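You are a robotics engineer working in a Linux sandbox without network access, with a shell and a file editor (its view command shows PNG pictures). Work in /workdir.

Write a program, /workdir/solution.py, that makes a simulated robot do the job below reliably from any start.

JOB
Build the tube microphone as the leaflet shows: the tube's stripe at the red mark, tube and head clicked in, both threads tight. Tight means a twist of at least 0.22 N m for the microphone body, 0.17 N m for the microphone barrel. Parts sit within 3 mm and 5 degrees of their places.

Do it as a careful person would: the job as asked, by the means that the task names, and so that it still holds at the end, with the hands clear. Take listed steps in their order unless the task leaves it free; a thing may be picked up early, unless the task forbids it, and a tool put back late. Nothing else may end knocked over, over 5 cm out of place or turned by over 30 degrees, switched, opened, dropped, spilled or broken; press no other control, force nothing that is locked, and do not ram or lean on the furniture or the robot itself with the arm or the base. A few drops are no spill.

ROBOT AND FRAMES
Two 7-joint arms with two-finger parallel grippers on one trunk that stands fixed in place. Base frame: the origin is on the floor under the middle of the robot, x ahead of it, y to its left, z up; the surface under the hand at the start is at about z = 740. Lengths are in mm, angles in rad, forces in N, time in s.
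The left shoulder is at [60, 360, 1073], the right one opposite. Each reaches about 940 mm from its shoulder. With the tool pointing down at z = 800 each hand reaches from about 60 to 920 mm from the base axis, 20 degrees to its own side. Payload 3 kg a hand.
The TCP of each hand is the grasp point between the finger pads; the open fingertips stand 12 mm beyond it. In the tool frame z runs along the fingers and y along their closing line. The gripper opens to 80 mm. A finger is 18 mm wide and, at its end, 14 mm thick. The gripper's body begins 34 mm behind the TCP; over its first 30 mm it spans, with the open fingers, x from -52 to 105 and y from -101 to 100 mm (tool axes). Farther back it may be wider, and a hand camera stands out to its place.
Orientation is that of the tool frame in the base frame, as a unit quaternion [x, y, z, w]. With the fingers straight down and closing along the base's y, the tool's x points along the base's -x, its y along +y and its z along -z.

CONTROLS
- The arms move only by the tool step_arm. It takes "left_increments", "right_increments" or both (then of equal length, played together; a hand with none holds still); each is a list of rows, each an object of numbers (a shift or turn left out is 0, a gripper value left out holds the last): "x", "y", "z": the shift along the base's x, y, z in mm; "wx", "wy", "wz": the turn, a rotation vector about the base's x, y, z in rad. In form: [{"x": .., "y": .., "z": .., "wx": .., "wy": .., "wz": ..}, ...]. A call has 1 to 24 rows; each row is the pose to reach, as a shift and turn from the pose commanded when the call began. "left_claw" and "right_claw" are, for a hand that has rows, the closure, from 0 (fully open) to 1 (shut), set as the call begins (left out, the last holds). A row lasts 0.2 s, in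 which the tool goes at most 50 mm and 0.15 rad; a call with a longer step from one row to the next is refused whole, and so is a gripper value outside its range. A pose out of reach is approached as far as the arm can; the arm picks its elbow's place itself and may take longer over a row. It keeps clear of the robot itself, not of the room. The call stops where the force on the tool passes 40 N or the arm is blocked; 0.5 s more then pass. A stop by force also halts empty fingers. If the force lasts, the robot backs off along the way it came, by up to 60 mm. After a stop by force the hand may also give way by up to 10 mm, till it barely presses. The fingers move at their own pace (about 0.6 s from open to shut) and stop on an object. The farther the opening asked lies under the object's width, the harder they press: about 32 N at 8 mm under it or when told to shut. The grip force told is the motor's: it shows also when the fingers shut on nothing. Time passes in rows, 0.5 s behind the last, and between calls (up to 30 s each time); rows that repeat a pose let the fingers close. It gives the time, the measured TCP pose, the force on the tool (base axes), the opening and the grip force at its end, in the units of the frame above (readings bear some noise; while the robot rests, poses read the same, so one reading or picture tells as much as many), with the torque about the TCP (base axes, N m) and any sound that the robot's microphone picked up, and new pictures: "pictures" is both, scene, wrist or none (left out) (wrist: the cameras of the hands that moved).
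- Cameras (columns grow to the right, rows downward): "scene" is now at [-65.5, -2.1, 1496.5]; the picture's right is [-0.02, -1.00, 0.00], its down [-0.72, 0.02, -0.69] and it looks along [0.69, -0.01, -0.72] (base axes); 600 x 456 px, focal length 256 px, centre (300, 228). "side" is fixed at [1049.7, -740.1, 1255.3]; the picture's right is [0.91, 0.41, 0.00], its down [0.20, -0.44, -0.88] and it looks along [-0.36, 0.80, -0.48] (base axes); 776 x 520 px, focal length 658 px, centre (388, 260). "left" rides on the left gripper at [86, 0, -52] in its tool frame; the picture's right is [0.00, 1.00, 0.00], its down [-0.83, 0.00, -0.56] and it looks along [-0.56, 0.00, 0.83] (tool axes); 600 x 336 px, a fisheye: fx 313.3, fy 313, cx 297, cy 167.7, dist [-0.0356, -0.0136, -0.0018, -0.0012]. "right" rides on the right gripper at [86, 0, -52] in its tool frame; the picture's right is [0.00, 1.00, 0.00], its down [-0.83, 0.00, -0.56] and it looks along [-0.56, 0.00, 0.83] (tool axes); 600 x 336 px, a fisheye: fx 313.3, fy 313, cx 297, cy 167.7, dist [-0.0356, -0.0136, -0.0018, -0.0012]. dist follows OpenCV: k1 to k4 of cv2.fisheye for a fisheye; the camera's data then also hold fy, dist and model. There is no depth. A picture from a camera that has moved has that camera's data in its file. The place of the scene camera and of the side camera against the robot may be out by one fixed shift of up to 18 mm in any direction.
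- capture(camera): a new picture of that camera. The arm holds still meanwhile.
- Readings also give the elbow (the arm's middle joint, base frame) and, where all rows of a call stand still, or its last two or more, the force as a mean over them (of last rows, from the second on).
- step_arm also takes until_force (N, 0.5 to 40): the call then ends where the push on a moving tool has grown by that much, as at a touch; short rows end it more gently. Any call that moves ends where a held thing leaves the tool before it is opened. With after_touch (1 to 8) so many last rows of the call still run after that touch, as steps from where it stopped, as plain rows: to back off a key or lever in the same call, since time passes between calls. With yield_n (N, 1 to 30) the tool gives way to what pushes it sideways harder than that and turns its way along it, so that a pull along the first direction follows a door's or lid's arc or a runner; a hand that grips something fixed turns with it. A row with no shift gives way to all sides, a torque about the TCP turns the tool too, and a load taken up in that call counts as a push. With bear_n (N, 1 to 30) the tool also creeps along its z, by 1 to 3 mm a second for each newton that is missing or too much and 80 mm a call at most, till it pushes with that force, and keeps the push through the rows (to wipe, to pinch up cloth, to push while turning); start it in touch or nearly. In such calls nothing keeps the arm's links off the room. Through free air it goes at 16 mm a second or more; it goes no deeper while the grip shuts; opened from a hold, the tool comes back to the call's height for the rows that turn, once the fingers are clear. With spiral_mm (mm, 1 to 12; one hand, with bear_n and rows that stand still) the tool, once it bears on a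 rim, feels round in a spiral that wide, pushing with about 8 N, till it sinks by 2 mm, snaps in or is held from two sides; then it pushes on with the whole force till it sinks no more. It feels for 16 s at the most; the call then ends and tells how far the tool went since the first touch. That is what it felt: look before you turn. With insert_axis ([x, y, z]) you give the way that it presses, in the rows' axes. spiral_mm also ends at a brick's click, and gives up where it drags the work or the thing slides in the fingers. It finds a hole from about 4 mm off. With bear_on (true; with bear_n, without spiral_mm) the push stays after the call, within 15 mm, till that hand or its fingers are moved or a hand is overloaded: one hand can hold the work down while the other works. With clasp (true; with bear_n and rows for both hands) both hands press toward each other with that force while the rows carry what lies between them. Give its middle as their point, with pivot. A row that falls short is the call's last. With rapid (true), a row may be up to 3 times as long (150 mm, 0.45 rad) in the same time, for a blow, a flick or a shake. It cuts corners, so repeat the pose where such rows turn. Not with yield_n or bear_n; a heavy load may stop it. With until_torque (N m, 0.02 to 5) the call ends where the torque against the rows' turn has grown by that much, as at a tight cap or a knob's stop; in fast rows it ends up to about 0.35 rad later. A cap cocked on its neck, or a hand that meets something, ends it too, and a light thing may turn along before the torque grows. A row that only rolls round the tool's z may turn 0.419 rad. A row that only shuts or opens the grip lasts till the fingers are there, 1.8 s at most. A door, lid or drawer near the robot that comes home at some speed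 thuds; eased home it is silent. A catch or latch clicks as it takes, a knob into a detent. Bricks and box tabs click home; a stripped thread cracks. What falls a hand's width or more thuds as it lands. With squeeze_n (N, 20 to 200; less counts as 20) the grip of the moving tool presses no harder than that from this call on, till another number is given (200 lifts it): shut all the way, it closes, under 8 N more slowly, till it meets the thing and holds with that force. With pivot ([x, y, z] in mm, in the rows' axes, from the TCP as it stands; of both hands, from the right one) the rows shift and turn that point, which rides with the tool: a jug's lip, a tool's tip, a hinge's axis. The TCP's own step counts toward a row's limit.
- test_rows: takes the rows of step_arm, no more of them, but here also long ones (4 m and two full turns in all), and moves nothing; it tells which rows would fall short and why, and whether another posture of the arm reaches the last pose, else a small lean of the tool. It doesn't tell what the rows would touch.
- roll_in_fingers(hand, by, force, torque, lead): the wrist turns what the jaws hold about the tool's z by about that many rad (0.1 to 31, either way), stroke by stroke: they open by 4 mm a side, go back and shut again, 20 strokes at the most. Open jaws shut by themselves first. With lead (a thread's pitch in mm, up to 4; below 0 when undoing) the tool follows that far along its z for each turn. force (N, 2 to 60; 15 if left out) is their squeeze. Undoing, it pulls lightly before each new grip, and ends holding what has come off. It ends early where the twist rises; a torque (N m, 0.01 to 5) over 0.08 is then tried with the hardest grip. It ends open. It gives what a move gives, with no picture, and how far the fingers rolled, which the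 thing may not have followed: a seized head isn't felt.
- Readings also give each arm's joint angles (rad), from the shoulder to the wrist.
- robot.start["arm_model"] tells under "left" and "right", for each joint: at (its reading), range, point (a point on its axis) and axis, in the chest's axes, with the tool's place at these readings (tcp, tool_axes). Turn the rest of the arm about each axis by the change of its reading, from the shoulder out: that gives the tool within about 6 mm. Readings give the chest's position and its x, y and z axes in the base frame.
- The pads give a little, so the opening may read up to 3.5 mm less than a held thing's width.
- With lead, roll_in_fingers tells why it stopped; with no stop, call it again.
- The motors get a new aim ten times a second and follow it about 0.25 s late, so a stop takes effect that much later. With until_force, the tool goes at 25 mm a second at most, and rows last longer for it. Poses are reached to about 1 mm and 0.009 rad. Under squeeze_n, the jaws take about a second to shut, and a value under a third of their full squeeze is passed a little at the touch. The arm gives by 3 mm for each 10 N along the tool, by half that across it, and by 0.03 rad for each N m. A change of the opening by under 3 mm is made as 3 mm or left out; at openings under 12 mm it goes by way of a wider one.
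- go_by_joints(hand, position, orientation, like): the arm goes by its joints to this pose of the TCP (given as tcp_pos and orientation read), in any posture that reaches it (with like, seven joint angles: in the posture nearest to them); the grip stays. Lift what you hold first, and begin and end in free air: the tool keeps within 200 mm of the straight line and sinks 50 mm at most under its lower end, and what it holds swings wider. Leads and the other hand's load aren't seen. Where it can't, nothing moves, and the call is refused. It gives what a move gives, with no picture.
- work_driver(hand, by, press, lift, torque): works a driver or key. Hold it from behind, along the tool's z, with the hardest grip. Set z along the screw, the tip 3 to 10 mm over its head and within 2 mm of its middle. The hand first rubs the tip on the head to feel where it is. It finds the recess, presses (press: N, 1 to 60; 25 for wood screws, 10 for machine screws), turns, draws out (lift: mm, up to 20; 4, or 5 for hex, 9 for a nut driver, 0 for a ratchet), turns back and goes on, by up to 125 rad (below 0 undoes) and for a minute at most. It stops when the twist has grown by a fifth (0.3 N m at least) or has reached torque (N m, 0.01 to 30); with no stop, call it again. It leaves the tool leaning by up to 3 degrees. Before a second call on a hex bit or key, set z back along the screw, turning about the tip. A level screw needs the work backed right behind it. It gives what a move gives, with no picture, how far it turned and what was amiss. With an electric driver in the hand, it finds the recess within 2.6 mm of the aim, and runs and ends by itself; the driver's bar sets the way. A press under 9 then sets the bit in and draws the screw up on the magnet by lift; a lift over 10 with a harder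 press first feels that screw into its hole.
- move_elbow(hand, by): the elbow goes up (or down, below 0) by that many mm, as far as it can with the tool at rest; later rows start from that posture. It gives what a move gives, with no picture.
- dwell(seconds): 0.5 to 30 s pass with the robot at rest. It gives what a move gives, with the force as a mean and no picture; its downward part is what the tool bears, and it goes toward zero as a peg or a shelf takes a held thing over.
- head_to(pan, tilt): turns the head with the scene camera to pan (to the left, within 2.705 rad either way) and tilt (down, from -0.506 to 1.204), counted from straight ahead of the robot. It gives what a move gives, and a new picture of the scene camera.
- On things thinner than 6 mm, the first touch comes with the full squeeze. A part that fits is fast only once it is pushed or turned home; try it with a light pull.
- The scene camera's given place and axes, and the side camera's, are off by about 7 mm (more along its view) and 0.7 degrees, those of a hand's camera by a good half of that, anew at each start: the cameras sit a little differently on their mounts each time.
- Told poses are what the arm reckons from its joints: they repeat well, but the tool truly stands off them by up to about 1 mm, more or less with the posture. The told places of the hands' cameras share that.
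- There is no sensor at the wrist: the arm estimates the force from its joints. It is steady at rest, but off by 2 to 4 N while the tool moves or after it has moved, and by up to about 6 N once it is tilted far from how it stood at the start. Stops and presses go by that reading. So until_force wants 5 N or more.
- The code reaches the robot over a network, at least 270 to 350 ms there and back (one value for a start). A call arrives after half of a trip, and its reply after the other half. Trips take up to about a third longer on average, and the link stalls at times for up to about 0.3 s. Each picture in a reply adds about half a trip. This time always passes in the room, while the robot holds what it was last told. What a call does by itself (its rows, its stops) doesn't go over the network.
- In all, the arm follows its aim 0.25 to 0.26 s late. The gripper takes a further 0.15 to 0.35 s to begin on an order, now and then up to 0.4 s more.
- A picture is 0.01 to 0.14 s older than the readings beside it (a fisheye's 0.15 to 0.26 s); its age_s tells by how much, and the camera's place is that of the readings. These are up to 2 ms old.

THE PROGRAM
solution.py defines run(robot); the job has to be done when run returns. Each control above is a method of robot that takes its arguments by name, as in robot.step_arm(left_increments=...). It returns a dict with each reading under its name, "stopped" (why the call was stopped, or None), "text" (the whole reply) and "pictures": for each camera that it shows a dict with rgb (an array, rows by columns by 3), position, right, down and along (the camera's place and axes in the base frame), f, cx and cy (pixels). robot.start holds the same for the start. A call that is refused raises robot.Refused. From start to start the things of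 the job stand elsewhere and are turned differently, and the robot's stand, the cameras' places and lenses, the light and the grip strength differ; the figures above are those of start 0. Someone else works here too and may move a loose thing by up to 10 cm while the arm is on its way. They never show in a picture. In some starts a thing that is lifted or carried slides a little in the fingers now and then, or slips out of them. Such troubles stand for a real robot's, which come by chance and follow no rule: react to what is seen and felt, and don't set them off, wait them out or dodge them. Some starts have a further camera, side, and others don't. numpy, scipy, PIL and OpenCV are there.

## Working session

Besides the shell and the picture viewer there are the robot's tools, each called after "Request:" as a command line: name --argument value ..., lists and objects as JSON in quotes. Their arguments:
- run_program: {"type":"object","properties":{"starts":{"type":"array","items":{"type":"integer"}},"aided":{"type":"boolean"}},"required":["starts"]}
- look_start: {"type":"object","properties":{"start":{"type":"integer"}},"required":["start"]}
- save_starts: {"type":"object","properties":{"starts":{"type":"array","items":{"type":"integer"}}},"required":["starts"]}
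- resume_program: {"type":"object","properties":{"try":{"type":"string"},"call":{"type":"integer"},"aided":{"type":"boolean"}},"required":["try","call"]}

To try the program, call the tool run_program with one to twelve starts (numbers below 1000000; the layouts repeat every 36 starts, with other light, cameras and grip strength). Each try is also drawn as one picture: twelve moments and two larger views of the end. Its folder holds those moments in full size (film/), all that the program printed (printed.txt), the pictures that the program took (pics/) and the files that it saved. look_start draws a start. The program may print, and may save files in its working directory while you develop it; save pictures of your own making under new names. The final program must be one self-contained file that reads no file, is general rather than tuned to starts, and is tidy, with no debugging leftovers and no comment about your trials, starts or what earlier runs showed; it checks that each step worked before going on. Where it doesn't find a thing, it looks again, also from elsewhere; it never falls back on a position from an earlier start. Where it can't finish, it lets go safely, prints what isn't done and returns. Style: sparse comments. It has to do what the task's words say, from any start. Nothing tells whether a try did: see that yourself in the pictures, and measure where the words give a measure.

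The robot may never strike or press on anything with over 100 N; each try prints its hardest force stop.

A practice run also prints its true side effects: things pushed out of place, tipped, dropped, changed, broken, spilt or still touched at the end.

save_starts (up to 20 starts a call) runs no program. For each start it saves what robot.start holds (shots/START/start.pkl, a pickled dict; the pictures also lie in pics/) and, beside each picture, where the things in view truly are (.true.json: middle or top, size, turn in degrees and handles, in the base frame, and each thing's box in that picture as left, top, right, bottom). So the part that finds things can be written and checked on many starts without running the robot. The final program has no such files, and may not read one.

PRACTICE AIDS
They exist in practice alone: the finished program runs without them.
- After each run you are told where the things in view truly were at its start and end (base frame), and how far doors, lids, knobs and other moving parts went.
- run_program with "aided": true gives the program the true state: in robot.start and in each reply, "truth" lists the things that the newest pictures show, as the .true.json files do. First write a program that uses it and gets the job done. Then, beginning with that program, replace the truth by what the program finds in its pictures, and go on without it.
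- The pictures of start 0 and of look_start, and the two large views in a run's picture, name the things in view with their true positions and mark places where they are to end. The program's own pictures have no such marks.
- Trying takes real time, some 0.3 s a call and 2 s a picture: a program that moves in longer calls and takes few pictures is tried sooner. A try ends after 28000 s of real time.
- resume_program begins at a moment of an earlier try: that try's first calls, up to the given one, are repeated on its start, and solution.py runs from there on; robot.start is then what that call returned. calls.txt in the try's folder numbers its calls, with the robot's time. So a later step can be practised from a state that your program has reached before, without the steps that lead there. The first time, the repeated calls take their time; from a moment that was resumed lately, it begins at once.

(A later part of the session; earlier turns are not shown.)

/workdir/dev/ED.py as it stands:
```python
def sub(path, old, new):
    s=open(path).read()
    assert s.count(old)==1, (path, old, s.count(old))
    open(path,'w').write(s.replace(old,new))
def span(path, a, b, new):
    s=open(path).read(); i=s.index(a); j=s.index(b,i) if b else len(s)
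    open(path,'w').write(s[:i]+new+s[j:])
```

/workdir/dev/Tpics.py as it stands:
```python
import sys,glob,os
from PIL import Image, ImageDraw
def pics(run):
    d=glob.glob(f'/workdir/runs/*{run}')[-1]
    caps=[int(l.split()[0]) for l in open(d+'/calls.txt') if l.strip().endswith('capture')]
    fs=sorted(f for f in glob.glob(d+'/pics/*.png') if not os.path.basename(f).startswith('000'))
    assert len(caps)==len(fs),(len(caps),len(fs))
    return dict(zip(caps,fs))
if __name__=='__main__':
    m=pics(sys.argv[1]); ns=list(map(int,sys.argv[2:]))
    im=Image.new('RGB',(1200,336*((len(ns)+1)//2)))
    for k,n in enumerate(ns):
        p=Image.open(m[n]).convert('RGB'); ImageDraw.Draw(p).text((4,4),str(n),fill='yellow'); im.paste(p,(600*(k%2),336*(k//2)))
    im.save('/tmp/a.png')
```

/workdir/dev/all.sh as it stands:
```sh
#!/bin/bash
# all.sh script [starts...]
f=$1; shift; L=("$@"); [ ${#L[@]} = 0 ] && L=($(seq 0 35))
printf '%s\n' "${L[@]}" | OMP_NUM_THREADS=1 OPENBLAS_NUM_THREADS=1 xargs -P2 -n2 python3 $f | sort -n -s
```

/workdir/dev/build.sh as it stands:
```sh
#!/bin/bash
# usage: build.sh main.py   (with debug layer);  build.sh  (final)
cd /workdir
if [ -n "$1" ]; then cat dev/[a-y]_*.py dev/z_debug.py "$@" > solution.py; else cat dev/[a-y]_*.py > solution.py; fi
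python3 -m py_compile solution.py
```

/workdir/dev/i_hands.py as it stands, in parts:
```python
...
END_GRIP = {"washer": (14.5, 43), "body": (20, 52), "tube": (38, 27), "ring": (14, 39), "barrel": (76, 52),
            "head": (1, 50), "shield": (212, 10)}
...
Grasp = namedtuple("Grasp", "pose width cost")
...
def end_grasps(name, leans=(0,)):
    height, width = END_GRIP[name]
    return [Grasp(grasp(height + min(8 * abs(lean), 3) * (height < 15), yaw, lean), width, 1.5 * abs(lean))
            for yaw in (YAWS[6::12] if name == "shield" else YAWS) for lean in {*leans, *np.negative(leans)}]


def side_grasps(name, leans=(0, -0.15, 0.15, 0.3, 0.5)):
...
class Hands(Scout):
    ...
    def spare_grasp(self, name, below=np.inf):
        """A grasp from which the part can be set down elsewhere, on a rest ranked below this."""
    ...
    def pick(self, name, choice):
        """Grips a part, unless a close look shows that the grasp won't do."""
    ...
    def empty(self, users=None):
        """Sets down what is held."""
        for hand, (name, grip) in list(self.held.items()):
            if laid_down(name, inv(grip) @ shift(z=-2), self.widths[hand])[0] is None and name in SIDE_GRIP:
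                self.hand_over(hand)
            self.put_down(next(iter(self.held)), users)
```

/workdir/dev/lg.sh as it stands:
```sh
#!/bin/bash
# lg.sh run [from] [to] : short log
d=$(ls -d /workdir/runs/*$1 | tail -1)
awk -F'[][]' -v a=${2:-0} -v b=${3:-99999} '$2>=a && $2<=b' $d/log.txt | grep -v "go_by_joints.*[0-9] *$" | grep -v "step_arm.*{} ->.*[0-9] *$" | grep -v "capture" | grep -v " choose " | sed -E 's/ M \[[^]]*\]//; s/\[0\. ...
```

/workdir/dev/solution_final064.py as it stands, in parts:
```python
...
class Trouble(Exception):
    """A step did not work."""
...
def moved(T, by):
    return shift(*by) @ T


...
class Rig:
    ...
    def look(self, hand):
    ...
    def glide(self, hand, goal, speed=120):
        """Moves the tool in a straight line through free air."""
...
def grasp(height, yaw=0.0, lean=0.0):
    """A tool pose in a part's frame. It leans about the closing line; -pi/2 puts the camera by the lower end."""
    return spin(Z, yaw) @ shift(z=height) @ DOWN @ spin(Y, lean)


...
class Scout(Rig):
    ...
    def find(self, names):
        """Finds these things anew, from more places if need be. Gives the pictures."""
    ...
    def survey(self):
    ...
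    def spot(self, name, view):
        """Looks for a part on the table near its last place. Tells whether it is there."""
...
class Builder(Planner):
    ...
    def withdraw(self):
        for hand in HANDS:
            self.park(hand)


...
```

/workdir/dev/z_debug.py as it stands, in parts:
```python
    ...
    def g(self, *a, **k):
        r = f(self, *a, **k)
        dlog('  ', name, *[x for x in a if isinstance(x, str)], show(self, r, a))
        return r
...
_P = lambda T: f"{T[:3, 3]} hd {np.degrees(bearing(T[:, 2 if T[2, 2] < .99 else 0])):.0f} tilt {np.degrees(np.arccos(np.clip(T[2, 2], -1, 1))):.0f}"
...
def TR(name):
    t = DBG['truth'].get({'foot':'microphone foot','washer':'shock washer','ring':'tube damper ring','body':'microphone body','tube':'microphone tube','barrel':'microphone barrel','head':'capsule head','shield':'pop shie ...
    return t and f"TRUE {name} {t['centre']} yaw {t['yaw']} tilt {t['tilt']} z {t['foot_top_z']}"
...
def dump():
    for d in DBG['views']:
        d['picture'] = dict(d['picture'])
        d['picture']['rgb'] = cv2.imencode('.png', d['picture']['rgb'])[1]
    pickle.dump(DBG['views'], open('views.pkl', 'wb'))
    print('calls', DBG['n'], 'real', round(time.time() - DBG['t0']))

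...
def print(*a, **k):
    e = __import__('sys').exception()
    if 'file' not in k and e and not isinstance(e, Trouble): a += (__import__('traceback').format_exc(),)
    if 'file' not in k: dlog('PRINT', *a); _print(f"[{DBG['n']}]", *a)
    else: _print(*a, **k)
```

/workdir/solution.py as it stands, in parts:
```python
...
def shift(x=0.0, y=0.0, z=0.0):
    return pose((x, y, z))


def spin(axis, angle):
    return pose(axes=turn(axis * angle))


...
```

Request:
run_program --starts '[370,377,374]' --aided true

```text
start 370: the program ran to its end; ended at 687 s after 295 calls; force stops 0; side effects: none; picture: runs/065_start370/film.png
truly, at the start (base frame, mm): microphone foot middle [678.0, 0.0, 762.0], turned 128.0 degrees; shock washer middle [843.0, -32.0, 747.0], turned 114.0 degrees; tube damper ring middle [790.0, 343.0, 746.0], turned 50.0 degrees; pop shield middle [640.0, 382.0, 852.0], turned 90.0 degrees; microphone body middle [776.0, -223.0, 764.0], turned -114.0 degrees; microphone tube middle [655.0, 174.0, 756.0], turned -103.0 degrees; microphone barrel middle [552.0, -282.0, 766.0], turned 172.0 degrees; capsule head middle [517.0, 353.0, 765.0], turned 129.0 degrees; leaflet middle [415.0, 30.0, 873.0], turned 88.0 degrees
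truly, at the end (base frame, mm): microphone foot middle [678.0, 0.0, 762.0], turned 128.0 degrees; shock washer middle [927.0, -39.0, 747.0], turned 118.0 degrees; tube damper ring middle [790.0, 343.0, 746.0], turned 50.0 degrees; pop shield middle [640.0, 382.0, 852.0], turned 90.0 degrees; microphone body middle [776.0, -223.0, 764.0], turned -114.0 degrees; microphone tube middle [655.0, 174.0, 756.0], turned -103.0 degrees; microphone barrel middle [552.0, -282.0, 766.0], turned 172.0 degrees; capsule head middle [517.0, 353.0, 765.0], turned 129.0 degrees; drum head middle [490.0, -605.0, 809.0], turned -90.0 degrees
[40] Trouble with the washer: no hand can take the washer.
[71] Trouble with the washer: no hand can take the washer.
[102] Trouble with the washer: no hand can take the washer.
[158] Trouble with the washer: no hand can take the washer.
[192] Trouble with the washer: no hand can take the washer.
[230] Trouble with the washer: no hand can take the washer.
[260] Trouble with the washer: no hand can take the washer.
[293] Trouble with the washer: no hand can take the washer.
[293] Stopped: the washer couldn't be put in place.
[295] Not fitted: washer, body, tube, ring, barrel, head, shield.
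[295] calls 295 real 555

start 377: the program ran to its end; ended at 924 s after 394 calls; force stops 0; side effects: none; picture: runs/065_start377/film.png
truly, at the start (base frame, mm): microphone foot middle [643.0, -24.0, 762.0], turned -119.0 degrees; shock washer middle [823.0, -27.0, 747.0], turned 22.0 degrees; tube damper ring middle [771.0, 217.0, 746.0], turned -34.0 degrees; pop shield middle [590.0, 332.0, 852.0], turned 90.0 degrees; microphone body middle [645.0, -197.0, 764.0], turned -9.0 degrees; microphone tube middle [651.0, 179.0, 756.0], turned 157.0 degrees; microphone barrel middle [758.0, -233.0, 766.0], turned -14.0 degrees; capsule head middle [442.0, 258.0, 765.0], turned 19.0 degrees; leaflet middle [402.0, -44.0, 873.0], turned 96.0 degrees
truly, at the end (base frame, mm): microphone foot middle [643.0, -23.0, 762.0], turned -119.0 degrees; shock washer middle [657.0, 2.0, 766.0], turned -73.0 degrees; tube damper ring middle [657.0, 3.0, 844.0], turned -74.0 degrees; pop shield middle [618.0, -69.0, 871.0], turned 61.0 degrees; microphone body middle [657.0, 3.0, 797.0], turned -84.0 degrees; microphone tube middle [657.0, 3.0, 843.0], turned -84.0 degrees; microphone barrel middle [657.0, 3.0, 851.0], turned -84.0 degrees; capsule head middle [657.0, 3.0, 928.0], turned 12.0 degrees; drum head middle [440.0, -655.0, 809.0], turned -90.0 degrees
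[111] Trouble with the tube: the tube isn't where it was.
[394] The microphone is built.
[394] calls 394 real 956

start 374: the program ran to its end; ended at 819 s after 347 calls; force stops 0; side effects: none; picture: runs/065_start374/film.png
truly, at the start (base frame, mm): microphone foot middle [756.0, 131.0, 762.0], turned -129.0 degrees; shock washer middle [653.0, -86.0, 747.0], turned -29.0 degrees; tube damper ring middle [793.0, 362.0, 746.0], turned 92.0 degrees; pop shield middle [590.0, 482.0, 852.0], turned 90.0 degrees; microphone body middle [542.0, -38.0, 764.0], turned 56.0 degrees; microphone tube middle [568.0, 238.0, 756.0], turned -129.0 degrees; microphone barrel middle [835.0, -167.0, 766.0], turned 103.0 degrees; capsule head middle [529.0, 316.0, 770.0], turned -176.0 degrees; leaflet middle [355.0, 136.0, 873.0], turned 89.0 degrees; drum head middle [440.0, -505.0, 809.0], turned -90.0 degrees
truly, at the end (base frame, mm): microphone foot middle [755.0, 131.0, 762.0], turned -130.0 degrees; shock washer middle [774.0, 154.0, 766.0], turned -10.0 degrees; tube damper ring middle [774.0, 154.0, 844.0], turned 60.0 degrees; pop shield middle [722.0, 90.0, 871.0], turned 51.0 degrees; microphone body middle [774.0, 154.0, 797.0], turned -166.0 degrees; microphone tube middle [774.0, 154.0, 843.0], turned -165.0 degrees; microphone barrel middle [774.0, 154.0, 851.0], turned -91.0 degrees; capsule head middle [775.0, 154.0, 928.0], turned 115.0 degrees; drum head middle [440.0, -505.0, 809.0], turned -90.0 degrees; drum shell middle [495.0, -790.0, 790.0], turned -90.0 degrees
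[345] The microphone is built.
[345] calls 345 real 869
```

```bash
cd /workdir; python3 dev/Tpics.py 064_start377 41 51 55 64 68 75 85 98 104 123; cd dev; W=200 ./lg.sh 065_start377 | grep -E "tighten|roll_in" | cut -c1-330
```

```text
[86] t240 roll_in_fingers right {'by': 15.71, 'force': 15, 'torque': 0.35, 'lead': 1.5} -> [656.8 2.4 795. ] F [1. 0.2 2.1] w 66.0 0.0 fingers rolled: 15.708 strokes: 7
[87] t291 roll_in_fingers right {'by': 15.71, 'force': 15, 'torque': 0.35, 'lead': 1.5} -> [656.7 2.1 792.8] F [ 1.5 -1.3 -0.1] w 65.7 0.0 fingers rolled: 10.018 strokes: 6 stopped: the twist at the w
[99] tighten right True [0.11, 0.17, 0.01, 0.02, 0.06, 0.48, 0.45, 0.5, 0.77]
[282] t710 roll_in_fingers left {'by': 15.71, 'force': 15, 'torque': 0.27, 'lead': 1.5} -> [657.1 2.8 877.2] F [1.2 2.8 0.5] w 65.0 0.1 fingers rolled: 15.708 strokes: 7
[283] t736 roll_in_fingers left {'by': 15.71, 'force': 15, 'torque': 0.27, 'lead': 1.5} -> [657. 3. 877.1] F [ 1.6 2.6 -3.5] w 65.3 0.1 fingers rolled: 3.037 strokes: 4 stopped: the twist at the wrist
[297] tighten left True [-0.1, -0.05, -0.01, -0.02, 0.0, 0.3, 0.19, 0.18, 0.15, 0.36, 0.85]
```

View /tmp/a.png

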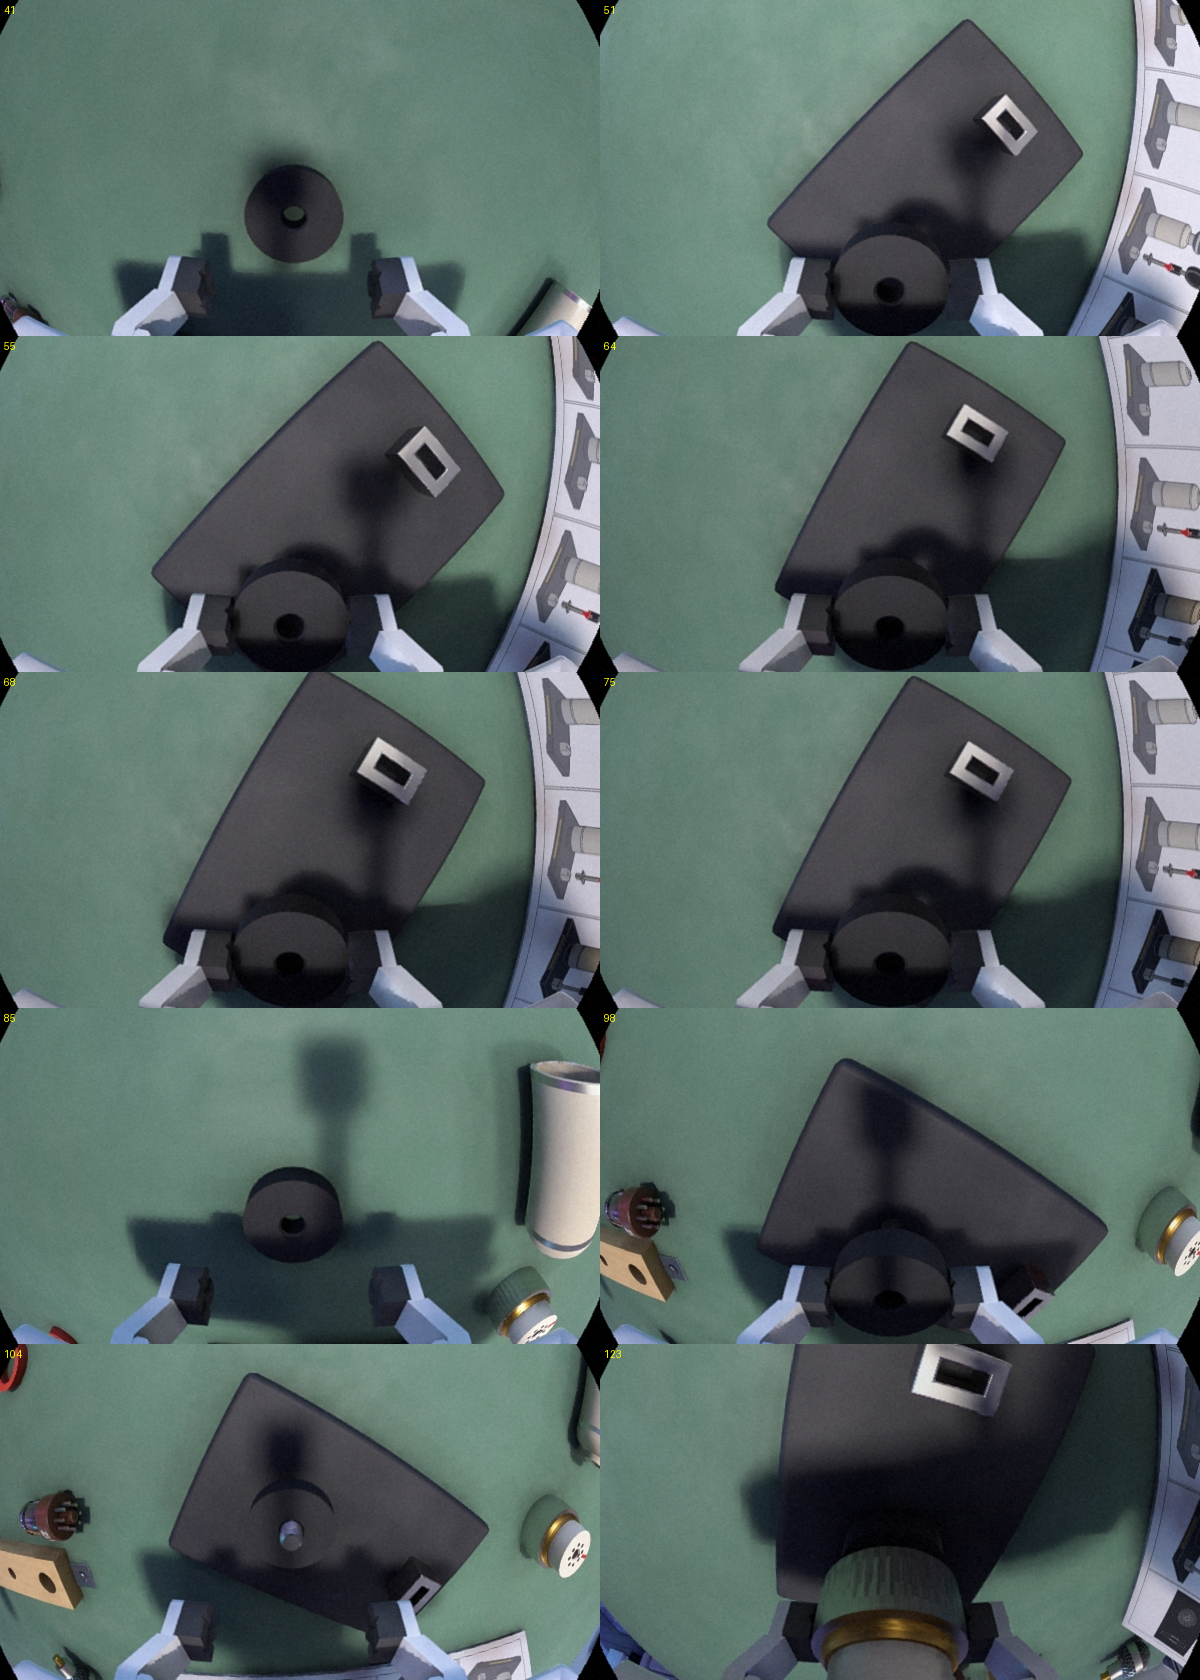

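```bash
cd /workdir/dev; cat > main_y.py <<'E'
_any = any_grasps
def any_grasps(name, T): return [g for g in _any(name, T) if g.cost == 3]
def run(robot):
    job = Builder(robot)
    try:
        job.survey()
        def fetch(name):
            job.caution = 0.5
            choice = job.spare_grasp(name)
            if not choice: raise Trouble('no grasp')
            print('lean', np.arccos(-(job.things[name] @ choice.grasp.pose)[2, 2]).round(2), TR(name))
            if not job.pick(name, choice): raise Trouble('no pick')
            print('width', job.widths[choice.hand])
            job.glide(choice.hand, moved(job.at[choice.hand], 25 * Z), 60)
            job.empty()
            job.spot(name, job.look(choice.hand))
            print('set down', _P(job.things[name]), TR(name))
        for name in ('washer', 'ring', 'washer', 'ring'):
            try: fetch(name)
            except Trouble as e: print('FAILED', name, e); job.empty(); job.find([name])
        job.withdraw()
    finally: dump()
E
cd ..; dev/build.sh dev/main_y.py
```

```text
(no output)
```

Request:
run_program --starts '[375,376,348]' --aided true

```text
start 375: the program ran to its end; ended at 251 s after 124 calls; force stops 0; side effects: none; picture: runs/066_start375/film.png
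truly, at the start (base frame, mm): microphone foot middle [836.0, 240.0, 762.0], turned -99.0 degrees; shock washer middle [854.0, -21.0, 747.0], turned -85.0 degrees; tube damper ring middle [658.0, 171.0, 746.0], turned 71.0 degrees; pop shield middle [590.0, 382.0, 852.0], turned 90.0 degrees; microphone body middle [665.0, -224.0, 764.0], turned -9.0 degrees; microphone tube middle [501.0, 313.0, 756.0], turned -90.0 degrees; microphone barrel middle [664.0, -60.0, 766.0], turned 149.0 degrees; capsule head middle [575.0, 431.0, 765.0], turned -3.0 degrees; leaflet middle [361.0, 30.0, 873.0], turned 90.0 degrees
truly, at the end (base frame, mm): microphone foot middle [836.0, 240.0, 762.0], turned -99.0 degrees; shock washer middle [801.0, 31.0, 747.0], turned -87.0 degrees; tube damper ring middle [590.0, 92.0, 746.0], turned 75.0 degrees; pop shield middle [590.0, 382.0, 852.0], turned 90.0 degrees; microphone body middle [665.0, -224.0, 764.0], turned -9.0 degrees; microphone tube middle [501.0, 313.0, 756.0], turned -90.0 degrees; microphone barrel middle [664.0, -60.0, 766.0], turned 149.0 degrees; capsule head middle [575.0, 431.0, 765.0], turned -3.0 degrees; drum head middle [440.0, -605.0, 809.0], turned -90.0 degrees
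[30] lean 0.7 TRUE washer [854.0, -21.0, 747.0] yaw -85.0 tilt 0 z [740.0, 754.0]
[44] width 40.3
[52] set down [800.4   30.01 740.  ] hd 0 tilt 0 TRUE washer [801.0, 31.0, 747.0] yaw -86.0 tilt 0 z [740.0, 754.0]
[52] lean 0.7 TRUE ring [658.0, 171.0, 746.0] yaw 71.0 tilt 0 z [740.0, 752.0]
[67] width 32.8
[75] set down [589.34  92.95 740.  ] hd 0 tilt 0 TRUE ring [590.0, 95.0, 746.0] yaw 75.0 tilt 0 z [740.0, 752.0]
[75] lean 0.7 TRUE washer [801.0, 31.0, 747.0] yaw -86.0 tilt 0 z [740.0, 754.0]
[89] width 40.0
[97] set down [800.29  30.49 740.  ] hd 0 tilt 0 TRUE washer [801.0, 31.0, 747.0] yaw -87.0 tilt 0 z [740.0, 754.0]
[97] lean 0.7 TRUE ring [590.0, 95.0, 746.0] yaw 75.0 tilt 0 z [740.0, 752.0]
[113] width 32.8
[121] set down [589.8   90.94 740.  ] hd 0 tilt 0 TRUE ring [590.0, 92.0, 746.0] yaw 75.0 tilt 0 z [740.0, 752.0]
[124] calls 124 real 234

start 376: the program ran to its end; ended at 241 s after 122 calls; force stops 0; side effects: none; picture: runs/066_start376/film.png
truly, at the start (base frame, mm): microphone foot middle [789.0, -120.0, 762.0], turned 15.0 degrees; shock washer middle [816.0, 68.0, 747.0], turned 46.0 degrees; tube damper ring middle [759.0, 326.0, 746.0], turned 134.0 degrees; pop shield middle [590.0, 382.0, 852.0], turned 90.0 degrees; microphone body middle [613.0, -126.0, 764.0], turned 97.0 degrees; microphone tube middle [739.0, 202.0, 756.0], turned -174.0 degrees; microphone barrel middle [620.0, 53.0, 766.0], turned -67.0 degrees; capsule head middle [504.0, 190.0, 765.0], turned 168.0 degrees; leaflet middle [361.0, 30.0, 873.0], turned 90.0 degrees; drum head middle [440.0, -605.0, 809.0], turned -90.0 degrees
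truly, at the end (base frame, mm): microphone foot middle [789.0, -120.0, 762.0], turned 15.0 degrees; shock washer middle [560.0, -271.0, 747.0], turned -90.0 degrees; tube damper ring middle [770.0, 61.0, 746.0], turned 135.0 degrees; pop shield middle [590.0, 382.0, 852.0], turned 90.0 degrees; microphone body middle [613.0, -126.0, 764.0], turned 97.0 degrees; microphone tube middle [739.0, 202.0, 756.0], turned -174.0 degrees; microphone barrel middle [620.0, 53.0, 766.0], turned -67.0 degrees; capsule head middle [504.0, 190.0, 765.0], turned 168.0 degrees; drum head middle [440.0, -605.0, 809.0], turned -90.0 degrees
[29] lean 0.7 TRUE washer [816.0, 68.0, 747.0] yaw 46.0 tilt 0 z [740.0, 754.0]
[40] width 40.7
[51] set down [ 560.29 -270.65  740.  ] hd -135 tilt 0 TRUE washer [559.0, -270.0, 747.0] yaw -90.0 tilt 0 z [740.0, 754.0]
[51] lean 0.7 TRUE ring [759.0, 326.0, 746.0] yaw 134.0 tilt 0 z [740.0, 752.0]
[64] width 33.1
[72] set down [770.62  59.75 740.  ] hd 0 tilt 0 TRUE ring [769.0, 60.0, 746.0] yaw 135.0 tilt 0 z [740.0, 752.0]
[72] lean 0.7 TRUE washer [559.0, -270.0, 747.0] yaw -90.0 tilt 0 z [740.0, 754.0]
[87] width 40.0
[95] set down [ 560.69 -270.45  740.  ] hd -135 tilt 0 TRUE washer [560.0, -271.0, 747.0] yaw -90.0 tilt 0 z [740.0, 754.0]
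[95] lean 0.7 TRUE ring [769.0, 60.0, 746.0] yaw 135.0 tilt 0 z [740.0, 752.0]
[111] width 33.8
[119] set down [770.99  61.14 740.  ] hd 0 tilt 0 TRUE ring [770.0, 61.0, 746.0] yaw 135.0 tilt 0 z [740.0, 752.0]
[121] calls 121 real 245

start 348: the program ran to its end; ended at 251 s after 123 calls; force stops 0; side effects: none; picture: runs/066_start348/film.png
truly, at the start (base frame, mm): microphone foot middle [792.0, -191.0, 762.0], turned 19.0 degrees; shock washer middle [825.0, -337.0, 747.0], turned -93.0 degrees; tube damper ring middle [845.0, -63.0, 746.0], turned -17.0 degrees; pop shield middle [640.0, 282.0, 852.0], turned 90.0 degrees; microphone body middle [618.0, -91.0, 764.0], turned -171.0 degrees; microphone tube middle [626.0, 43.0, 756.0], turned -70.0 degrees; microphone barrel middle [608.0, -335.0, 766.0], turned -39.0 degrees; capsule head middle [805.0, 47.0, 765.0], turned -112.0 degrees; leaflet middle [405.0, -92.0, 873.0], turned 91.0 degrees; drum head middle [490.0, -705.0, 809.0], turned -90.0 degrees
truly, at the end (base frame, mm): microphone foot middle [792.0, -191.0, 762.0], turned 19.0 degrees; shock washer middle [470.0, 270.0, 747.0], turned -60.0 degrees; tube damper ring middle [845.0, -63.0, 746.0], turned -17.0 degrees; pop shield middle [640.0, 282.0, 852.0], turned 90.0 degrees; microphone body middle [618.0, -91.0, 764.0], turned -171.0 degrees; microphone tube middle [626.0, 43.0, 756.0], turned -70.0 degrees; microphone barrel middle [608.0, -335.0, 766.0], turned -39.0 degrees; capsule head middle [805.0, 47.0, 765.0], turned -112.0 degrees; drum head middle [490.0, -705.0, 809.0], turned -90.0 degrees
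[25] lean 0.7 TRUE washer [825.0, -337.0, 747.0] yaw -93.0 tilt 0 z [740.0, 754.0]
[37] width 40.4
[47] set down [470.85 270.09 740.  ] hd 30 tilt 0 TRUE washer [471.0, 270.0, 747.0] yaw -60.0 tilt 0 z [740.0, 754.0]
[47] FAILED ring no grasp
[73] lean 0.7 TRUE washer [471.0, 270.0, 747.0] yaw -60.0 tilt 0 z [740.0, 754.0]
[87] width 40.5
[95] set down [469.46 269.78 740.  ] hd 30 tilt 0 TRUE washer [470.0, 270.0, 747.0] yaw -60.0 tilt 0 z [740.0, 754.0]
[95] FAILED ring no grasp
[123] calls 123 real 234
```

```bash
cd /workdir/dev; ls /tmp/placed*.pkl | wc -l; rm -f /tmp/stuck*.pkl; (time timeout 570 ./all.sh Tmoved.py) 2>&1 | tail -45
```

```text
36
0 [21  3  0  0  1] !!ring[402.  66.]
1 [20  1  0  0  0] 
2 [23  0  1  0  2] !!ring[871. -23.] !!ring[886. -16.]
3 [21  4  0  0  0] 
4 [20  3  0  0  0] 
5 [26  3  0  0  0] 
6 [31  1  0  0  0] 
7 [26  0  0  0  0] 
8 [32  1  0  0  0] 
9 [28  1  0  0  0] 
10 [22  5  0  0  1] !!washer[913. -51.]
11 [27  0  1  0  0] 
12 [23  0  0  0  0] 
13 [25  0  0  0  0] 
14 [22  0  0  0  3] !!barrel[893. -95.] !!barrel[906. -74.] !!barrel[ 896. -139.]
15 [28  0  0  0  0] 
16 [22  2  0  1  1] !!washer[884.   2.] washer[905.  94.]
17 [23  1  0  0  0] 
18 [26  0  0  0  1] !!tube[ 900. -239.]
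19 [22  2  0  0  0] 
20 [29  0  0  0  0] 
21 [26  0  0  0  0] 
22 [22  3  1  0  2] !!tube[ 800. -295.] !!tube[ 777. -309.]
23 [25  2  0  0  0] 
24 [19  5  0  0  7] !!ring[872.   4.] !!ring[902.  11.] !!ring[871.   6.] !!ring[872.  26.] !!ring[ 923. -114.] !!head[862. -10.] !!head[872.  -3.]
25 [22  5  0  0  0] 
26 [22  2  0  0  0] 
27 [22  0  0  0  0] 
28 [22  1  1  0  6] !!washer[891. -30.] !!washer[904. -22.] !!barrel[ 917. -122.] !!barrel[ 920. -177.] !!barrel[ 924. -194.] !!barrel[ 915. -166.]
29 [22  1  0  0  0] 
30 [15  1  0  0  0] 
31 [29  2  0  0  0] 
32 [14  9  1  0  1] !!tube[472. 106.]
33 [21  4  1  0  0] 
34 [28  0  0  0  0] 
35 [21  5  0  0  0] 

real	1m16.513s
user	2m24.981s
sys	0m1.893s
```

```bash
cd /workdir/dev; python3 - <<'E'
from ED import *
sub('i_hands.py','''        height, width = END_GRIP[name]
        short = [Grasp(grasp(height + 3.5, yaw) @ shift(-6) @ spin(Y, lean), width, 3) for yaw in YAWS for lean in (0.7, 0.8, 0.9)]
        return end_grasps(name, leans[1::2]) + short
''','''        height, width = END_GRIP[name]
        far_reaching = [Grasp(grasp(height + 3.5, yaw) @ shift(-6) @ spin(Y, lean), width, 3)
                        for yaw in YAWS for lean in (0.7, 0.8, 0.9)]
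        return end_grasps(name, leans[1::2]) + far_reaching
''')
E
cd ..; dev/build.sh; cp solution.py dev/solution_final067.py; cp dev/[a-k]_*.py dev/old9/; sed -n 1,100p solution.py; grep -nE "open\(|pickle|truth|DBG|dlog" solution.py; awk 'length>132' solution.py | wc -l
```

```text
"""Builds the tube microphone. Lengths are in mm, angles in rad, poses are 4x4 matrices."""
import re
from collections import namedtuple
from functools import cached_property

import cv2
import numpy as np
from scipy.spatial.transform import Rotation

TABLE = 740.0
HANDS = ("left", "right")
OTHER = {"left": "right", "right": "left"}
X, Y, Z = np.eye(3)


class Trouble(Exception):
    """A step did not work."""


class Refusal(Trouble):
    """The robot did not accept a call."""


class FootMoved(Trouble):
    """The foot is not where it was last seen."""


SETBACKS = (Trouble, LookupError, ValueError)  # the last two come of pictures that show nothing to fit to


def second(pair):
    return pair[1]


# ---------------------------------------------------------------- geometry

def unit(v):
    return v / np.linalg.norm(v, axis=-1, keepdims=True)


def turn(vector):
    return Rotation.from_rotvec(np.array(vector, float)).as_matrix()


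def rotvec(matrix):
    return Rotation.from_matrix(matrix).as_rotvec()


def pose(place=(0, 0, 0), axes=np.eye(3)):
    T = np.eye(4)
    T[:3, :3], T[:3, 3] = axes, place
    return T


def shift(x=0.0, y=0.0, z=0.0):
    return pose((x, y, z))


def spin(axis, angle):
    return pose(axes=turn(axis * angle))


def inv(T):
    return np.linalg.inv(T)


def put(T, points):
    return np.asarray(points, float) @ T[:3, :3].T + T[:3, 3]


def moved(T, by):
    return shift(*by) @ T


def bearing(v):
    return np.arctan2(v[1], v[0])


def wrap(angle):
    return (angle + np.pi) % (2 * np.pi) - np.pi


def between(a, b):
    return np.arccos(np.clip(np.dot(unit(a), unit(b)), -1, 1))


def gap(A, B):
    return np.linalg.norm(A[:3, 3] - B[:3, 3])


def blend(A, B, share):
    return pose(A[:3, 3] + share * (B[:3, 3] - A[:3, 3]), turn(share * rotvec(B[:3, :3] @ A[:3, :3].T)) @ A[:3, :3])


def line(a, b, step):
    count = max(2, int(np.ceil(np.linalg.norm(np.subtract(b, a)) / step)) + 1)
    return np.linspace(a, b, count)


# ---------------------------------------------------------------- solids
4
```

Request:
run_program --starts '[379,380,381,382,383,384,385,386,387,388,389,390]'

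```text
start 379: the program ran to its end; ended at 907 s after 411 calls; force stops 0; side effects: none; picture: runs/067_start379/film.png
truly, at the start (base frame, mm): microphone foot middle [734.0, 15.0, 762.0], turned -19.0 degrees; shock washer middle [525.0, -123.0, 747.0], turned 51.0 degrees; tube damper ring middle [526.0, 432.0, 746.0], turned -74.0 degrees; pop shield middle [590.0, 482.0, 852.0], turned 90.0 degrees; microphone body middle [584.0, -15.0, 764.0], turned 137.0 degrees; microphone tube middle [534.0, 216.0, 756.0], turned -125.0 degrees; microphone barrel middle [858.0, -148.0, 766.0], turned -5.0 degrees; capsule head middle [738.0, 317.0, 765.0], turned -179.0 degrees; leaflet middle [361.0, 130.0, 873.0], turned 90.0 degrees
truly, at the end (base frame, mm): microphone foot middle [736.0, 59.0, 762.0], turned 15.0 degrees; shock washer middle [707.0, 51.0, 766.0], turned 62.0 degrees; tube damper ring middle [708.0, 51.0, 844.0], turned -155.0 degrees; pop shield middle [786.0, 72.0, 871.0], turned 15.0 degrees; microphone body middle [707.0, 51.0, 797.0], turned -36.0 degrees; microphone tube middle [707.0, 51.0, 843.0], turned -35.0 degrees; microphone barrel middle [707.0, 51.0, 851.0], turned 69.0 degrees; capsule head middle [708.0, 52.0, 928.0], turned 36.0 degrees; drum head middle [440.0, -505.0, 809.0], turned -90.0 degrees; drum shell middle [495.0, -790.0, 790.0], turned -90.0 degrees
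The microphone is built.

start 380: the program ran to its end; ended at 939 s after 440 calls; force stops 0; side effects: none; picture: runs/067_start380/film.png
truly, at the start (base frame, mm): microphone foot middle [814.0, 91.0, 762.0], turned 131.0 degrees; shock washer middle [555.0, -47.0, 747.0], turned 90.0 degrees; tube damper ring middle [516.0, 332.0, 746.0], turned -114.0 degrees; pop shield middle [590.0, 432.0, 852.0], turned 90.0 degrees; microphone body middle [574.0, 213.0, 764.0], turned 139.0 degrees; microphone tube middle [752.0, 273.0, 756.0], turned -147.0 degrees; microphone barrel middle [631.0, 63.0, 766.0], turned 30.0 degrees; capsule head middle [790.0, 410.0, 765.0], turned -29.0 degrees; leaflet middle [361.0, 80.0, 873.0], turned 90.0 degrees
truly, at the end (base frame, mm): microphone foot middle [738.0, 139.0, 762.0], turned 138.0 degrees; shock washer middle [760.0, 119.0, 766.0], turned 93.0 degrees; tube damper ring middle [760.0, 119.0, 844.0], turned -103.0 degrees; pop shield middle [699.0, 174.0, 871.0], turned 139.0 degrees; microphone body middle [760.0, 120.0, 797.0], turned -122.0 degrees; microphone tube middle [760.0, 120.0, 843.0], turned -124.0 degrees; microphone barrel middle [760.0, 120.0, 851.0], turned -93.0 degrees; capsule head middle [761.0, 119.0, 928.0], turned -52.0 degrees; drum head middle [440.0, -555.0, 809.0], turned -90.0 degrees
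The microphone is built.

start 381: the program ran to its end; ended at 911 s after 398 calls; force stops 0; side effects: none; picture: runs/067_start381/film.png
truly, at the start (base frame, mm): microphone foot middle [763.0, -55.0, 762.0], turned -52.0 degrees; shock washer middle [675.0, -273.0, 747.0], turned -131.0 degrees; tube damper ring middle [711.0, 108.0, 746.0], turned -103.0 degrees; pop shield middle [590.0, 332.0, 852.0], turned 90.0 degrees; microphone body middle [569.0, -41.0, 764.0], turned 26.0 degrees; microphone tube middle [542.0, 187.0, 756.0], turned 150.0 degrees; microphone barrel middle [553.0, -216.0, 766.0], turned -137.0 degrees; capsule head middle [763.0, 226.0, 765.0], turned -177.0 degrees; leaflet middle [396.0, 93.0, 873.0], turned 86.0 degrees
truly, at the end (base frame, mm): microphone foot middle [681.0, -57.0, 762.0], turned -112.0 degrees; shock washer middle [692.0, -30.0, 766.0], turned -124.0 degrees; tube damper ring middle [692.0, -30.0, 844.0], turned -148.0 degrees; pop shield middle [661.0, -105.0, 871.0], turned 68.0 degrees; microphone body middle [692.0, -30.0, 797.0], turned 32.0 degrees; microphone tube middle [692.0, -30.0, 843.0], turned 32.0 degrees; microphone barrel middle [692.0, -30.0, 851.0], turned -103.0 degrees; capsule head middle [693.0, -29.0, 928.0], turned 54.0 degrees; drum head middle [440.0, -655.0, 809.0], turned -90.0 degrees
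The microphone is built.

start 382: the program ran to its end; ended at 937 s after 412 calls; force stops 0; side effects: none; picture: runs/067_start382/film.png
truly, at the start (base frame, mm): microphone foot middle [513.0, 6.0, 762.0], turned -130.0 degrees; shock washer middle [678.0, 230.0, 747.0], turned 3.0 degrees; tube damper ring middle [480.0, -236.0, 746.0], turned 83.0 degrees; pop shield middle [710.0, -282.0, 852.0], turned -90.0 degrees; microphone body middle [596.0, 215.0, 764.0], turned 162.0 degrees; microphone tube middle [773.0, -226.0, 756.0], turned -16.0 degrees; microphone barrel middle [693.0, 67.0, 766.0], turned 67.0 degrees; capsule head middle [703.0, -335.0, 765.0], turned -89.0 degrees; leaflet middle [918.0, 25.0, 873.0], turned -88.0 degrees
truly, at the end (base frame, mm): microphone foot middle [512.0, 7.0, 762.0], turned -129.0 degrees; shock washer middle [531.0, 31.0, 766.0], turned -21.0 degrees; tube damper ring middle [531.0, 31.0, 844.0], turned 78.0 degrees; pop shield middle [479.0, -33.0, 871.0], turned -129.0 degrees; microphone body middle [531.0, 30.0, 797.0], turned -121.0 degrees; microphone tube middle [531.0, 30.0, 843.0], turned -120.0 degrees; microphone barrel middle [531.0, 30.0, 851.0], turned 59.0 degrees; capsule head middle [531.0, 30.0, 928.0], turned -3.0 degrees
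The microphone is built.

start 383: the program ran to its end; ended at 1114 s after 520 calls; force stops 0; side effects: none; picture: runs/067_start383/film.png
truly, at the start (base frame, mm): microphone foot middle [746.0, -52.0, 762.0], turned -152.0 degrees; shock washer middle [703.0, 86.0, 747.0], turned 40.0 degrees; tube damper ring middle [573.0, 44.0, 746.0], turned 5.0 degrees; pop shield middle [590.0, 432.0, 852.0], turned 90.0 degrees; microphone body middle [697.0, -186.0, 764.0], turned -8.0 degrees; microphone tube middle [670.0, 311.0, 756.0], turned 171.0 degrees; microphone barrel middle [609.0, -243.0, 766.0], turned 69.0 degrees; capsule head middle [793.0, 339.0, 765.0], turned 40.0 degrees; leaflet middle [410.0, 97.0, 873.0], turned 91.0 degrees; drum head middle [440.0, -555.0, 809.0], turned -90.0 degrees
truly, at the end (base frame, mm): microphone foot middle [746.0, -52.0, 762.0], turned -152.0 degrees; shock washer middle [772.0, -38.0, 766.0], turned 32.0 degrees; tube damper ring middle [773.0, -38.0, 844.0], turned -80.0 degrees; pop shield middle [700.0, -76.0, 871.0], turned 27.0 degrees; microphone body middle [773.0, -38.0, 797.0], turned -20.0 degrees; microphone tube middle [773.0, -38.0, 843.0], turned -20.0 degrees; microphone barrel middle [773.0, -38.0, 851.0], turned 55.0 degrees; capsule head middle [773.0, -38.0, 928.0], turned -111.0 degrees; drum head middle [440.0, -555.0, 809.0], turned -90.0 degrees
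Trouble with the head: the head has slipped out of the fingers.
Trouble with the head: the head has slipped out of the fingers.
Trouble with the head: the head has slipped out of the fingers.
The microphone is built.

start 384: the program ran to its end; ended at 1552 s after 649 calls; force stops 1, the hardest at 40 N; side effects: none; picture: runs/067_start384/film.png
truly, at the start (base frame, mm): microphone foot middle [792.0, -191.0, 762.0], turned 19.0 degrees; shock washer middle [825.0, -337.0, 747.0], turned -93.0 degrees; tube damper ring middle [845.0, -63.0, 746.0], turned -17.0 degrees; pop shield middle [640.0, 282.0, 852.0], turned 90.0 degrees; microphone body middle [618.0, -91.0, 764.0], turned -171.0 degrees; microphone tube middle [626.0, 43.0, 756.0], turned -70.0 degrees; microphone barrel middle [608.0, -335.0, 766.0], turned -39.0 degrees; capsule head middle [805.0, 47.0, 765.0], turned -112.0 degrees; leaflet middle [405.0, -92.0, 873.0], turned 91.0 degrees; drum head middle [490.0, -705.0, 809.0], turned -90.0 degrees
truly, at the end (base frame, mm): microphone foot middle [724.0, 25.0, 762.0], turned 92.0 degrees; shock washer middle [725.0, -5.0, 766.0], turned -61.0 degrees; tube damper ring middle [724.0, -5.0, 844.0], turned 28.0 degrees; pop shield middle [722.0, 77.0, 871.0], turned 92.0 degrees; microphone body middle [725.0, -5.0, 797.0], turned 29.0 degrees; microphone tube middle [725.0, -5.0, 843.0], turned 27.0 degrees; microphone barrel middle [725.0, -5.0, 851.0], turned -76.0 degrees; capsule head middle [725.0, -5.0, 928.0], turned -126.0 degrees; drum head middle [490.0, -705.0, 809.0], turned -90.0 degrees
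Trouble with the head: the head has slipped out of the fingers.
Trouble with the head: no hand can take the head.
The microphone is built.

start 385: the program ran to its end; ended at 909 s after 408 calls; force stops 1, the hardest at 41 N; side effects: none; picture: runs/067_start385/film.png
truly, at the start (base frame, mm): microphone foot middle [492.0, 45.0, 762.0], turned -94.0 degrees; shock washer middle [771.0, 12.0, 747.0], turned -133.0 degrees; tube damper ring middle [725.0, -124.0, 746.0], turned -177.0 degrees; pop shield middle [760.0, -432.0, 852.0], turned -90.0 degrees; microphone body middle [650.0, 113.0, 764.0], turned -174.0 degrees; microphone tube middle [686.0, -250.0, 756.0], turned 146.0 degrees; microphone barrel middle [685.0, -34.0, 766.0], turned -88.0 degrees; capsule head middle [897.0, -312.0, 760.0], turned 160.0 degrees
truly, at the end (base frame, mm): microphone foot middle [492.0, 45.0, 762.0], turned -95.0 degrees; shock washer middle [494.0, 75.0, 766.0], turned 163.0 degrees; tube damper ring middle [494.0, 75.0, 844.0], turned 178.0 degrees; pop shield middle [488.0, -6.0, 871.0], turned -95.0 degrees; microphone body middle [494.0, 75.0, 797.0], turned -80.0 degrees; microphone tube middle [494.0, 75.0, 843.0], turned -79.0 degrees; microphone barrel middle [494.0, 75.0, 851.0], turned -31.0 degrees; capsule head middle [494.0, 76.0, 928.0], turned -132.0 degrees
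Trouble with the tube: the tube isn't where it was.
The microphone is built.

start 386: the program ran to its end; ended at 1123 s after 506 calls; force stops 0; side effects: none; picture: runs/067_start386/film.png
truly, at the start (base frame, mm): microphone foot middle [769.0, 127.0, 762.0], turned 130.0 degrees; shock washer middle [587.0, 22.0, 747.0], turned -63.0 degrees; tube damper ring middle [576.0, 169.0, 746.0], turned -105.0 degrees; pop shield middle [590.0, 482.0, 852.0], turned 90.0 degrees; microphone body middle [663.0, -23.0, 764.0], turned -16.0 degrees; microphone tube middle [559.0, 250.0, 756.0], turned -152.0 degrees; microphone barrel middle [856.0, -88.0, 766.0], turned 15.0 degrees; capsule head middle [759.0, 441.0, 765.0], turned -25.0 degrees; leaflet middle [380.0, 106.0, 873.0], turned 86.0 degrees; drum head middle [440.0, -505.0, 809.0], turned -90.0 degrees
truly, at the end (base frame, mm): microphone foot middle [672.0, 125.0, 762.0], turned 95.0 degrees; shock washer middle [675.0, 95.0, 766.0], turned -59.0 degrees; tube damper ring middle [675.0, 95.0, 844.0], turned 173.0 degrees; pop shield middle [668.0, 176.0, 871.0], turned 95.0 degrees; microphone body middle [675.0, 95.0, 797.0], turned 83.0 degrees; microphone tube middle [675.0, 94.0, 843.0], turned 82.0 degrees; microphone barrel middle [675.0, 95.0, 851.0], turned -60.0 degrees; capsule head middle [676.0, 95.0, 928.0], turned 61.0 degrees; drum head middle [440.0, -505.0, 809.0], turned -90.0 degrees; drum shell middle [495.0, -790.0, 790.0], turned -90.0 degrees
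Trouble with the ring: the ring doesn't sit in its place.
Trouble with the ring: the ring doesn't sit in its place.
The microphone is built.

start 387: the program ran to its end; ended at 789 s after 355 calls; force stops 0; side effects: none; picture: runs/067_start387/film.png
truly, at the start (base frame, mm): microphone foot middle [419.0, 81.0, 762.0], turned -84.0 degrees; shock washer middle [674.0, 375.0, 747.0], turned -25.0 degrees; tube damper ring middle [542.0, -282.0, 746.0], turned 171.0 degrees; pop shield middle [660.0, -332.0, 852.0], turned -90.0 degrees; microphone body middle [444.0, 295.0, 764.0], turned -56.0 degrees; microphone tube middle [547.0, -174.0, 756.0], turned -63.0 degrees; microphone barrel middle [648.0, -62.0, 766.0], turned -163.0 degrees; capsule head middle [427.0, -175.0, 765.0], turned 13.0 degrees; leaflet middle [879.0, 73.0, 873.0], turned -90.0 degrees
truly, at the end (base frame, mm): microphone foot middle [417.0, 81.0, 762.0], turned -85.0 degrees; shock washer middle [414.0, 111.0, 766.0], turned -65.0 degrees; tube damper ring middle [415.0, 111.0, 844.0], turned 180.0 degrees; pop shield middle [422.0, 29.0, 871.0], turned -85.0 degrees; microphone body middle [415.0, 111.0, 797.0], turned 129.0 degrees; microphone tube middle [415.0, 111.0, 843.0], turned 129.0 degrees; microphone barrel middle [415.0, 111.0, 851.0], turned -81.0 degrees; capsule head middle [415.0, 111.0, 928.0], turned -80.0 degrees
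The microphone is built.

start 388: the program ran to its end; ended at 904 s after 396 calls; force stops 1, the hardest at 41 N; side effects: none; picture: runs/067_start388/film.png
truly, at the start (base frame, mm): microphone foot middle [642.0, -67.0, 762.0], turned 154.0 degrees; shock washer middle [833.0, 46.0, 747.0], turned -33.0 degrees; tube damper ring middle [534.0, 89.0, 746.0], turned -27.0 degrees; pop shield middle [590.0, 332.0, 852.0], turned 90.0 degrees; microphone body middle [580.0, -371.0, 764.0], turned -143.0 degrees; microphone tube middle [586.0, 92.0, 756.0], turned 52.0 degrees; microphone barrel middle [812.0, -112.0, 766.0], turned -63.0 degrees; capsule head middle [745.0, 232.0, 765.0], turned -89.0 degrees; leaflet middle [378.0, -72.0, 873.0], turned 88.0 degrees; drum head middle [440.0, -655.0, 809.0], turned -90.0 degrees
truly, at the end (base frame, mm): microphone foot middle [641.0, -69.0, 762.0], turned 149.0 degrees; shock washer middle [666.0, -84.0, 766.0], turned -48.0 degrees; tube damper ring middle [667.0, -84.0, 844.0], turned -80.0 degrees; pop shield middle [596.0, -42.0, 871.0], turned 149.0 degrees; microphone body middle [667.0, -84.0, 797.0], turned 70.0 degrees; microphone tube middle [667.0, -84.0, 843.0], turned 70.0 degrees; microphone barrel middle [667.0, -84.0, 851.0], turned -65.0 degrees; capsule head middle [667.0, -84.0, 928.0], turned -4.0 degrees; drum head middle [440.0, -655.0, 809.0], turned -90.0 degrees
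Trouble with the ring: the fingers didn't get hold of the ring.
Trouble with the ring: the ring doesn't sit in its place.
The microphone is built.

start 389: the program ran to its end; ended at 1515 s after 695 calls; force stops 1, the hardest at 42 N; side effects: none; picture: runs/067_start389/film.png
truly, at the start (base frame, mm): microphone foot middle [688.0, -104.0, 762.0], turned 179.0 degrees; shock washer middle [511.0, 27.0, 747.0], turned 118.0 degrees; tube damper ring middle [451.0, -100.0, 746.0], turned -68.0 degrees; pop shield middle [660.0, -432.0, 852.0], turned -90.0 degrees; microphone body middle [544.0, -57.0, 764.0], turned 4.0 degrees; microphone tube middle [430.0, -237.0, 756.0], turned 69.0 degrees; microphone barrel middle [641.0, 119.0, 766.0], turned 49.0 degrees; capsule head middle [506.0, -472.0, 765.0], turned 75.0 degrees
truly, at the end (base frame, mm): microphone foot middle [675.0, -14.0, 762.0], turned -180.0 degrees; shock washer middle [705.0, -14.0, 766.0], turned 151.0 degrees; tube damper ring middle [706.0, -14.0, 844.0], turned -103.0 degrees; pop shield middle [623.0, -15.0, 871.0], turned 1.0 degrees; microphone body middle [705.0, -14.0, 797.0], turned -75.0 degrees; microphone tube middle [705.0, -14.0, 843.0], turned -75.0 degrees; microphone barrel middle [705.0, -14.0, 851.0], turned 60.0 degrees; capsule head middle [706.0, -13.0, 928.0], turned -12.0 degrees
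Trouble with the foot: the foot isn't where it was.
Trouble with the head: the head has slipped out of the fingers.
Trouble with the head: the head has slipped out of the fingers.
Trouble with the head: the head has slipped out of the fingers.
The microphone is built.

start 390: the program ran to its end; ended at 1264 s after 553 calls; force stops 1, the hardest at 40 N; side effects: none; picture: runs/067_start390/film.png
truly, at the start (base frame, mm): microphone foot middle [742.0, 53.0, 762.0], turned -28.0 degrees; shock washer middle [728.0, -249.0, 747.0], turned 13.0 degrees; tube damper ring middle [600.0, 81.0, 746.0], turned 12.0 degrees; pop shield middle [590.0, 382.0, 852.0], turned 90.0 degrees; microphone body middle [533.0, 94.0, 764.0], turned 5.0 degrees; microphone tube middle [537.0, 262.0, 758.0], turned -153.0 degrees; microphone barrel middle [654.0, -139.0, 766.0], turned -48.0 degrees; capsule head middle [502.0, 358.0, 765.0], turned 93.0 degrees; leaflet middle [363.0, 67.0, 873.0], turned 92.0 degrees
truly, at the end (base frame, mm): microphone foot middle [711.0, 72.0, 762.0], turned 50.0 degrees; shock washer middle [691.0, 49.0, 766.0], turned 49.0 degrees; tube damper ring middle [691.0, 50.0, 844.0], turned -18.0 degrees; pop shield middle [744.0, 112.0, 871.0], turned 51.0 degrees; microphone body middle [691.0, 49.0, 797.0], turned 91.0 degrees; microphone tube middle [691.0, 49.0, 843.0], turned 90.0 degrees; microphone barrel middle [691.0, 49.0, 851.0], turned -89.0 degrees; capsule head middle [690.0, 49.0, 928.0], turned -9.0 degrees; drum head middle [440.0, -605.0, 809.0], turned -90.0 degrees
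Trouble with the foot: stopped in row 3 (right hand): the force on the tool passed its limit at 40 N (the readings are from after the stop); the commanded pose is now the measured one.
Trouble with the foot: the foot isn't where it was.
Trouble with the head: the left arm fell short.
The microphone is built.
```

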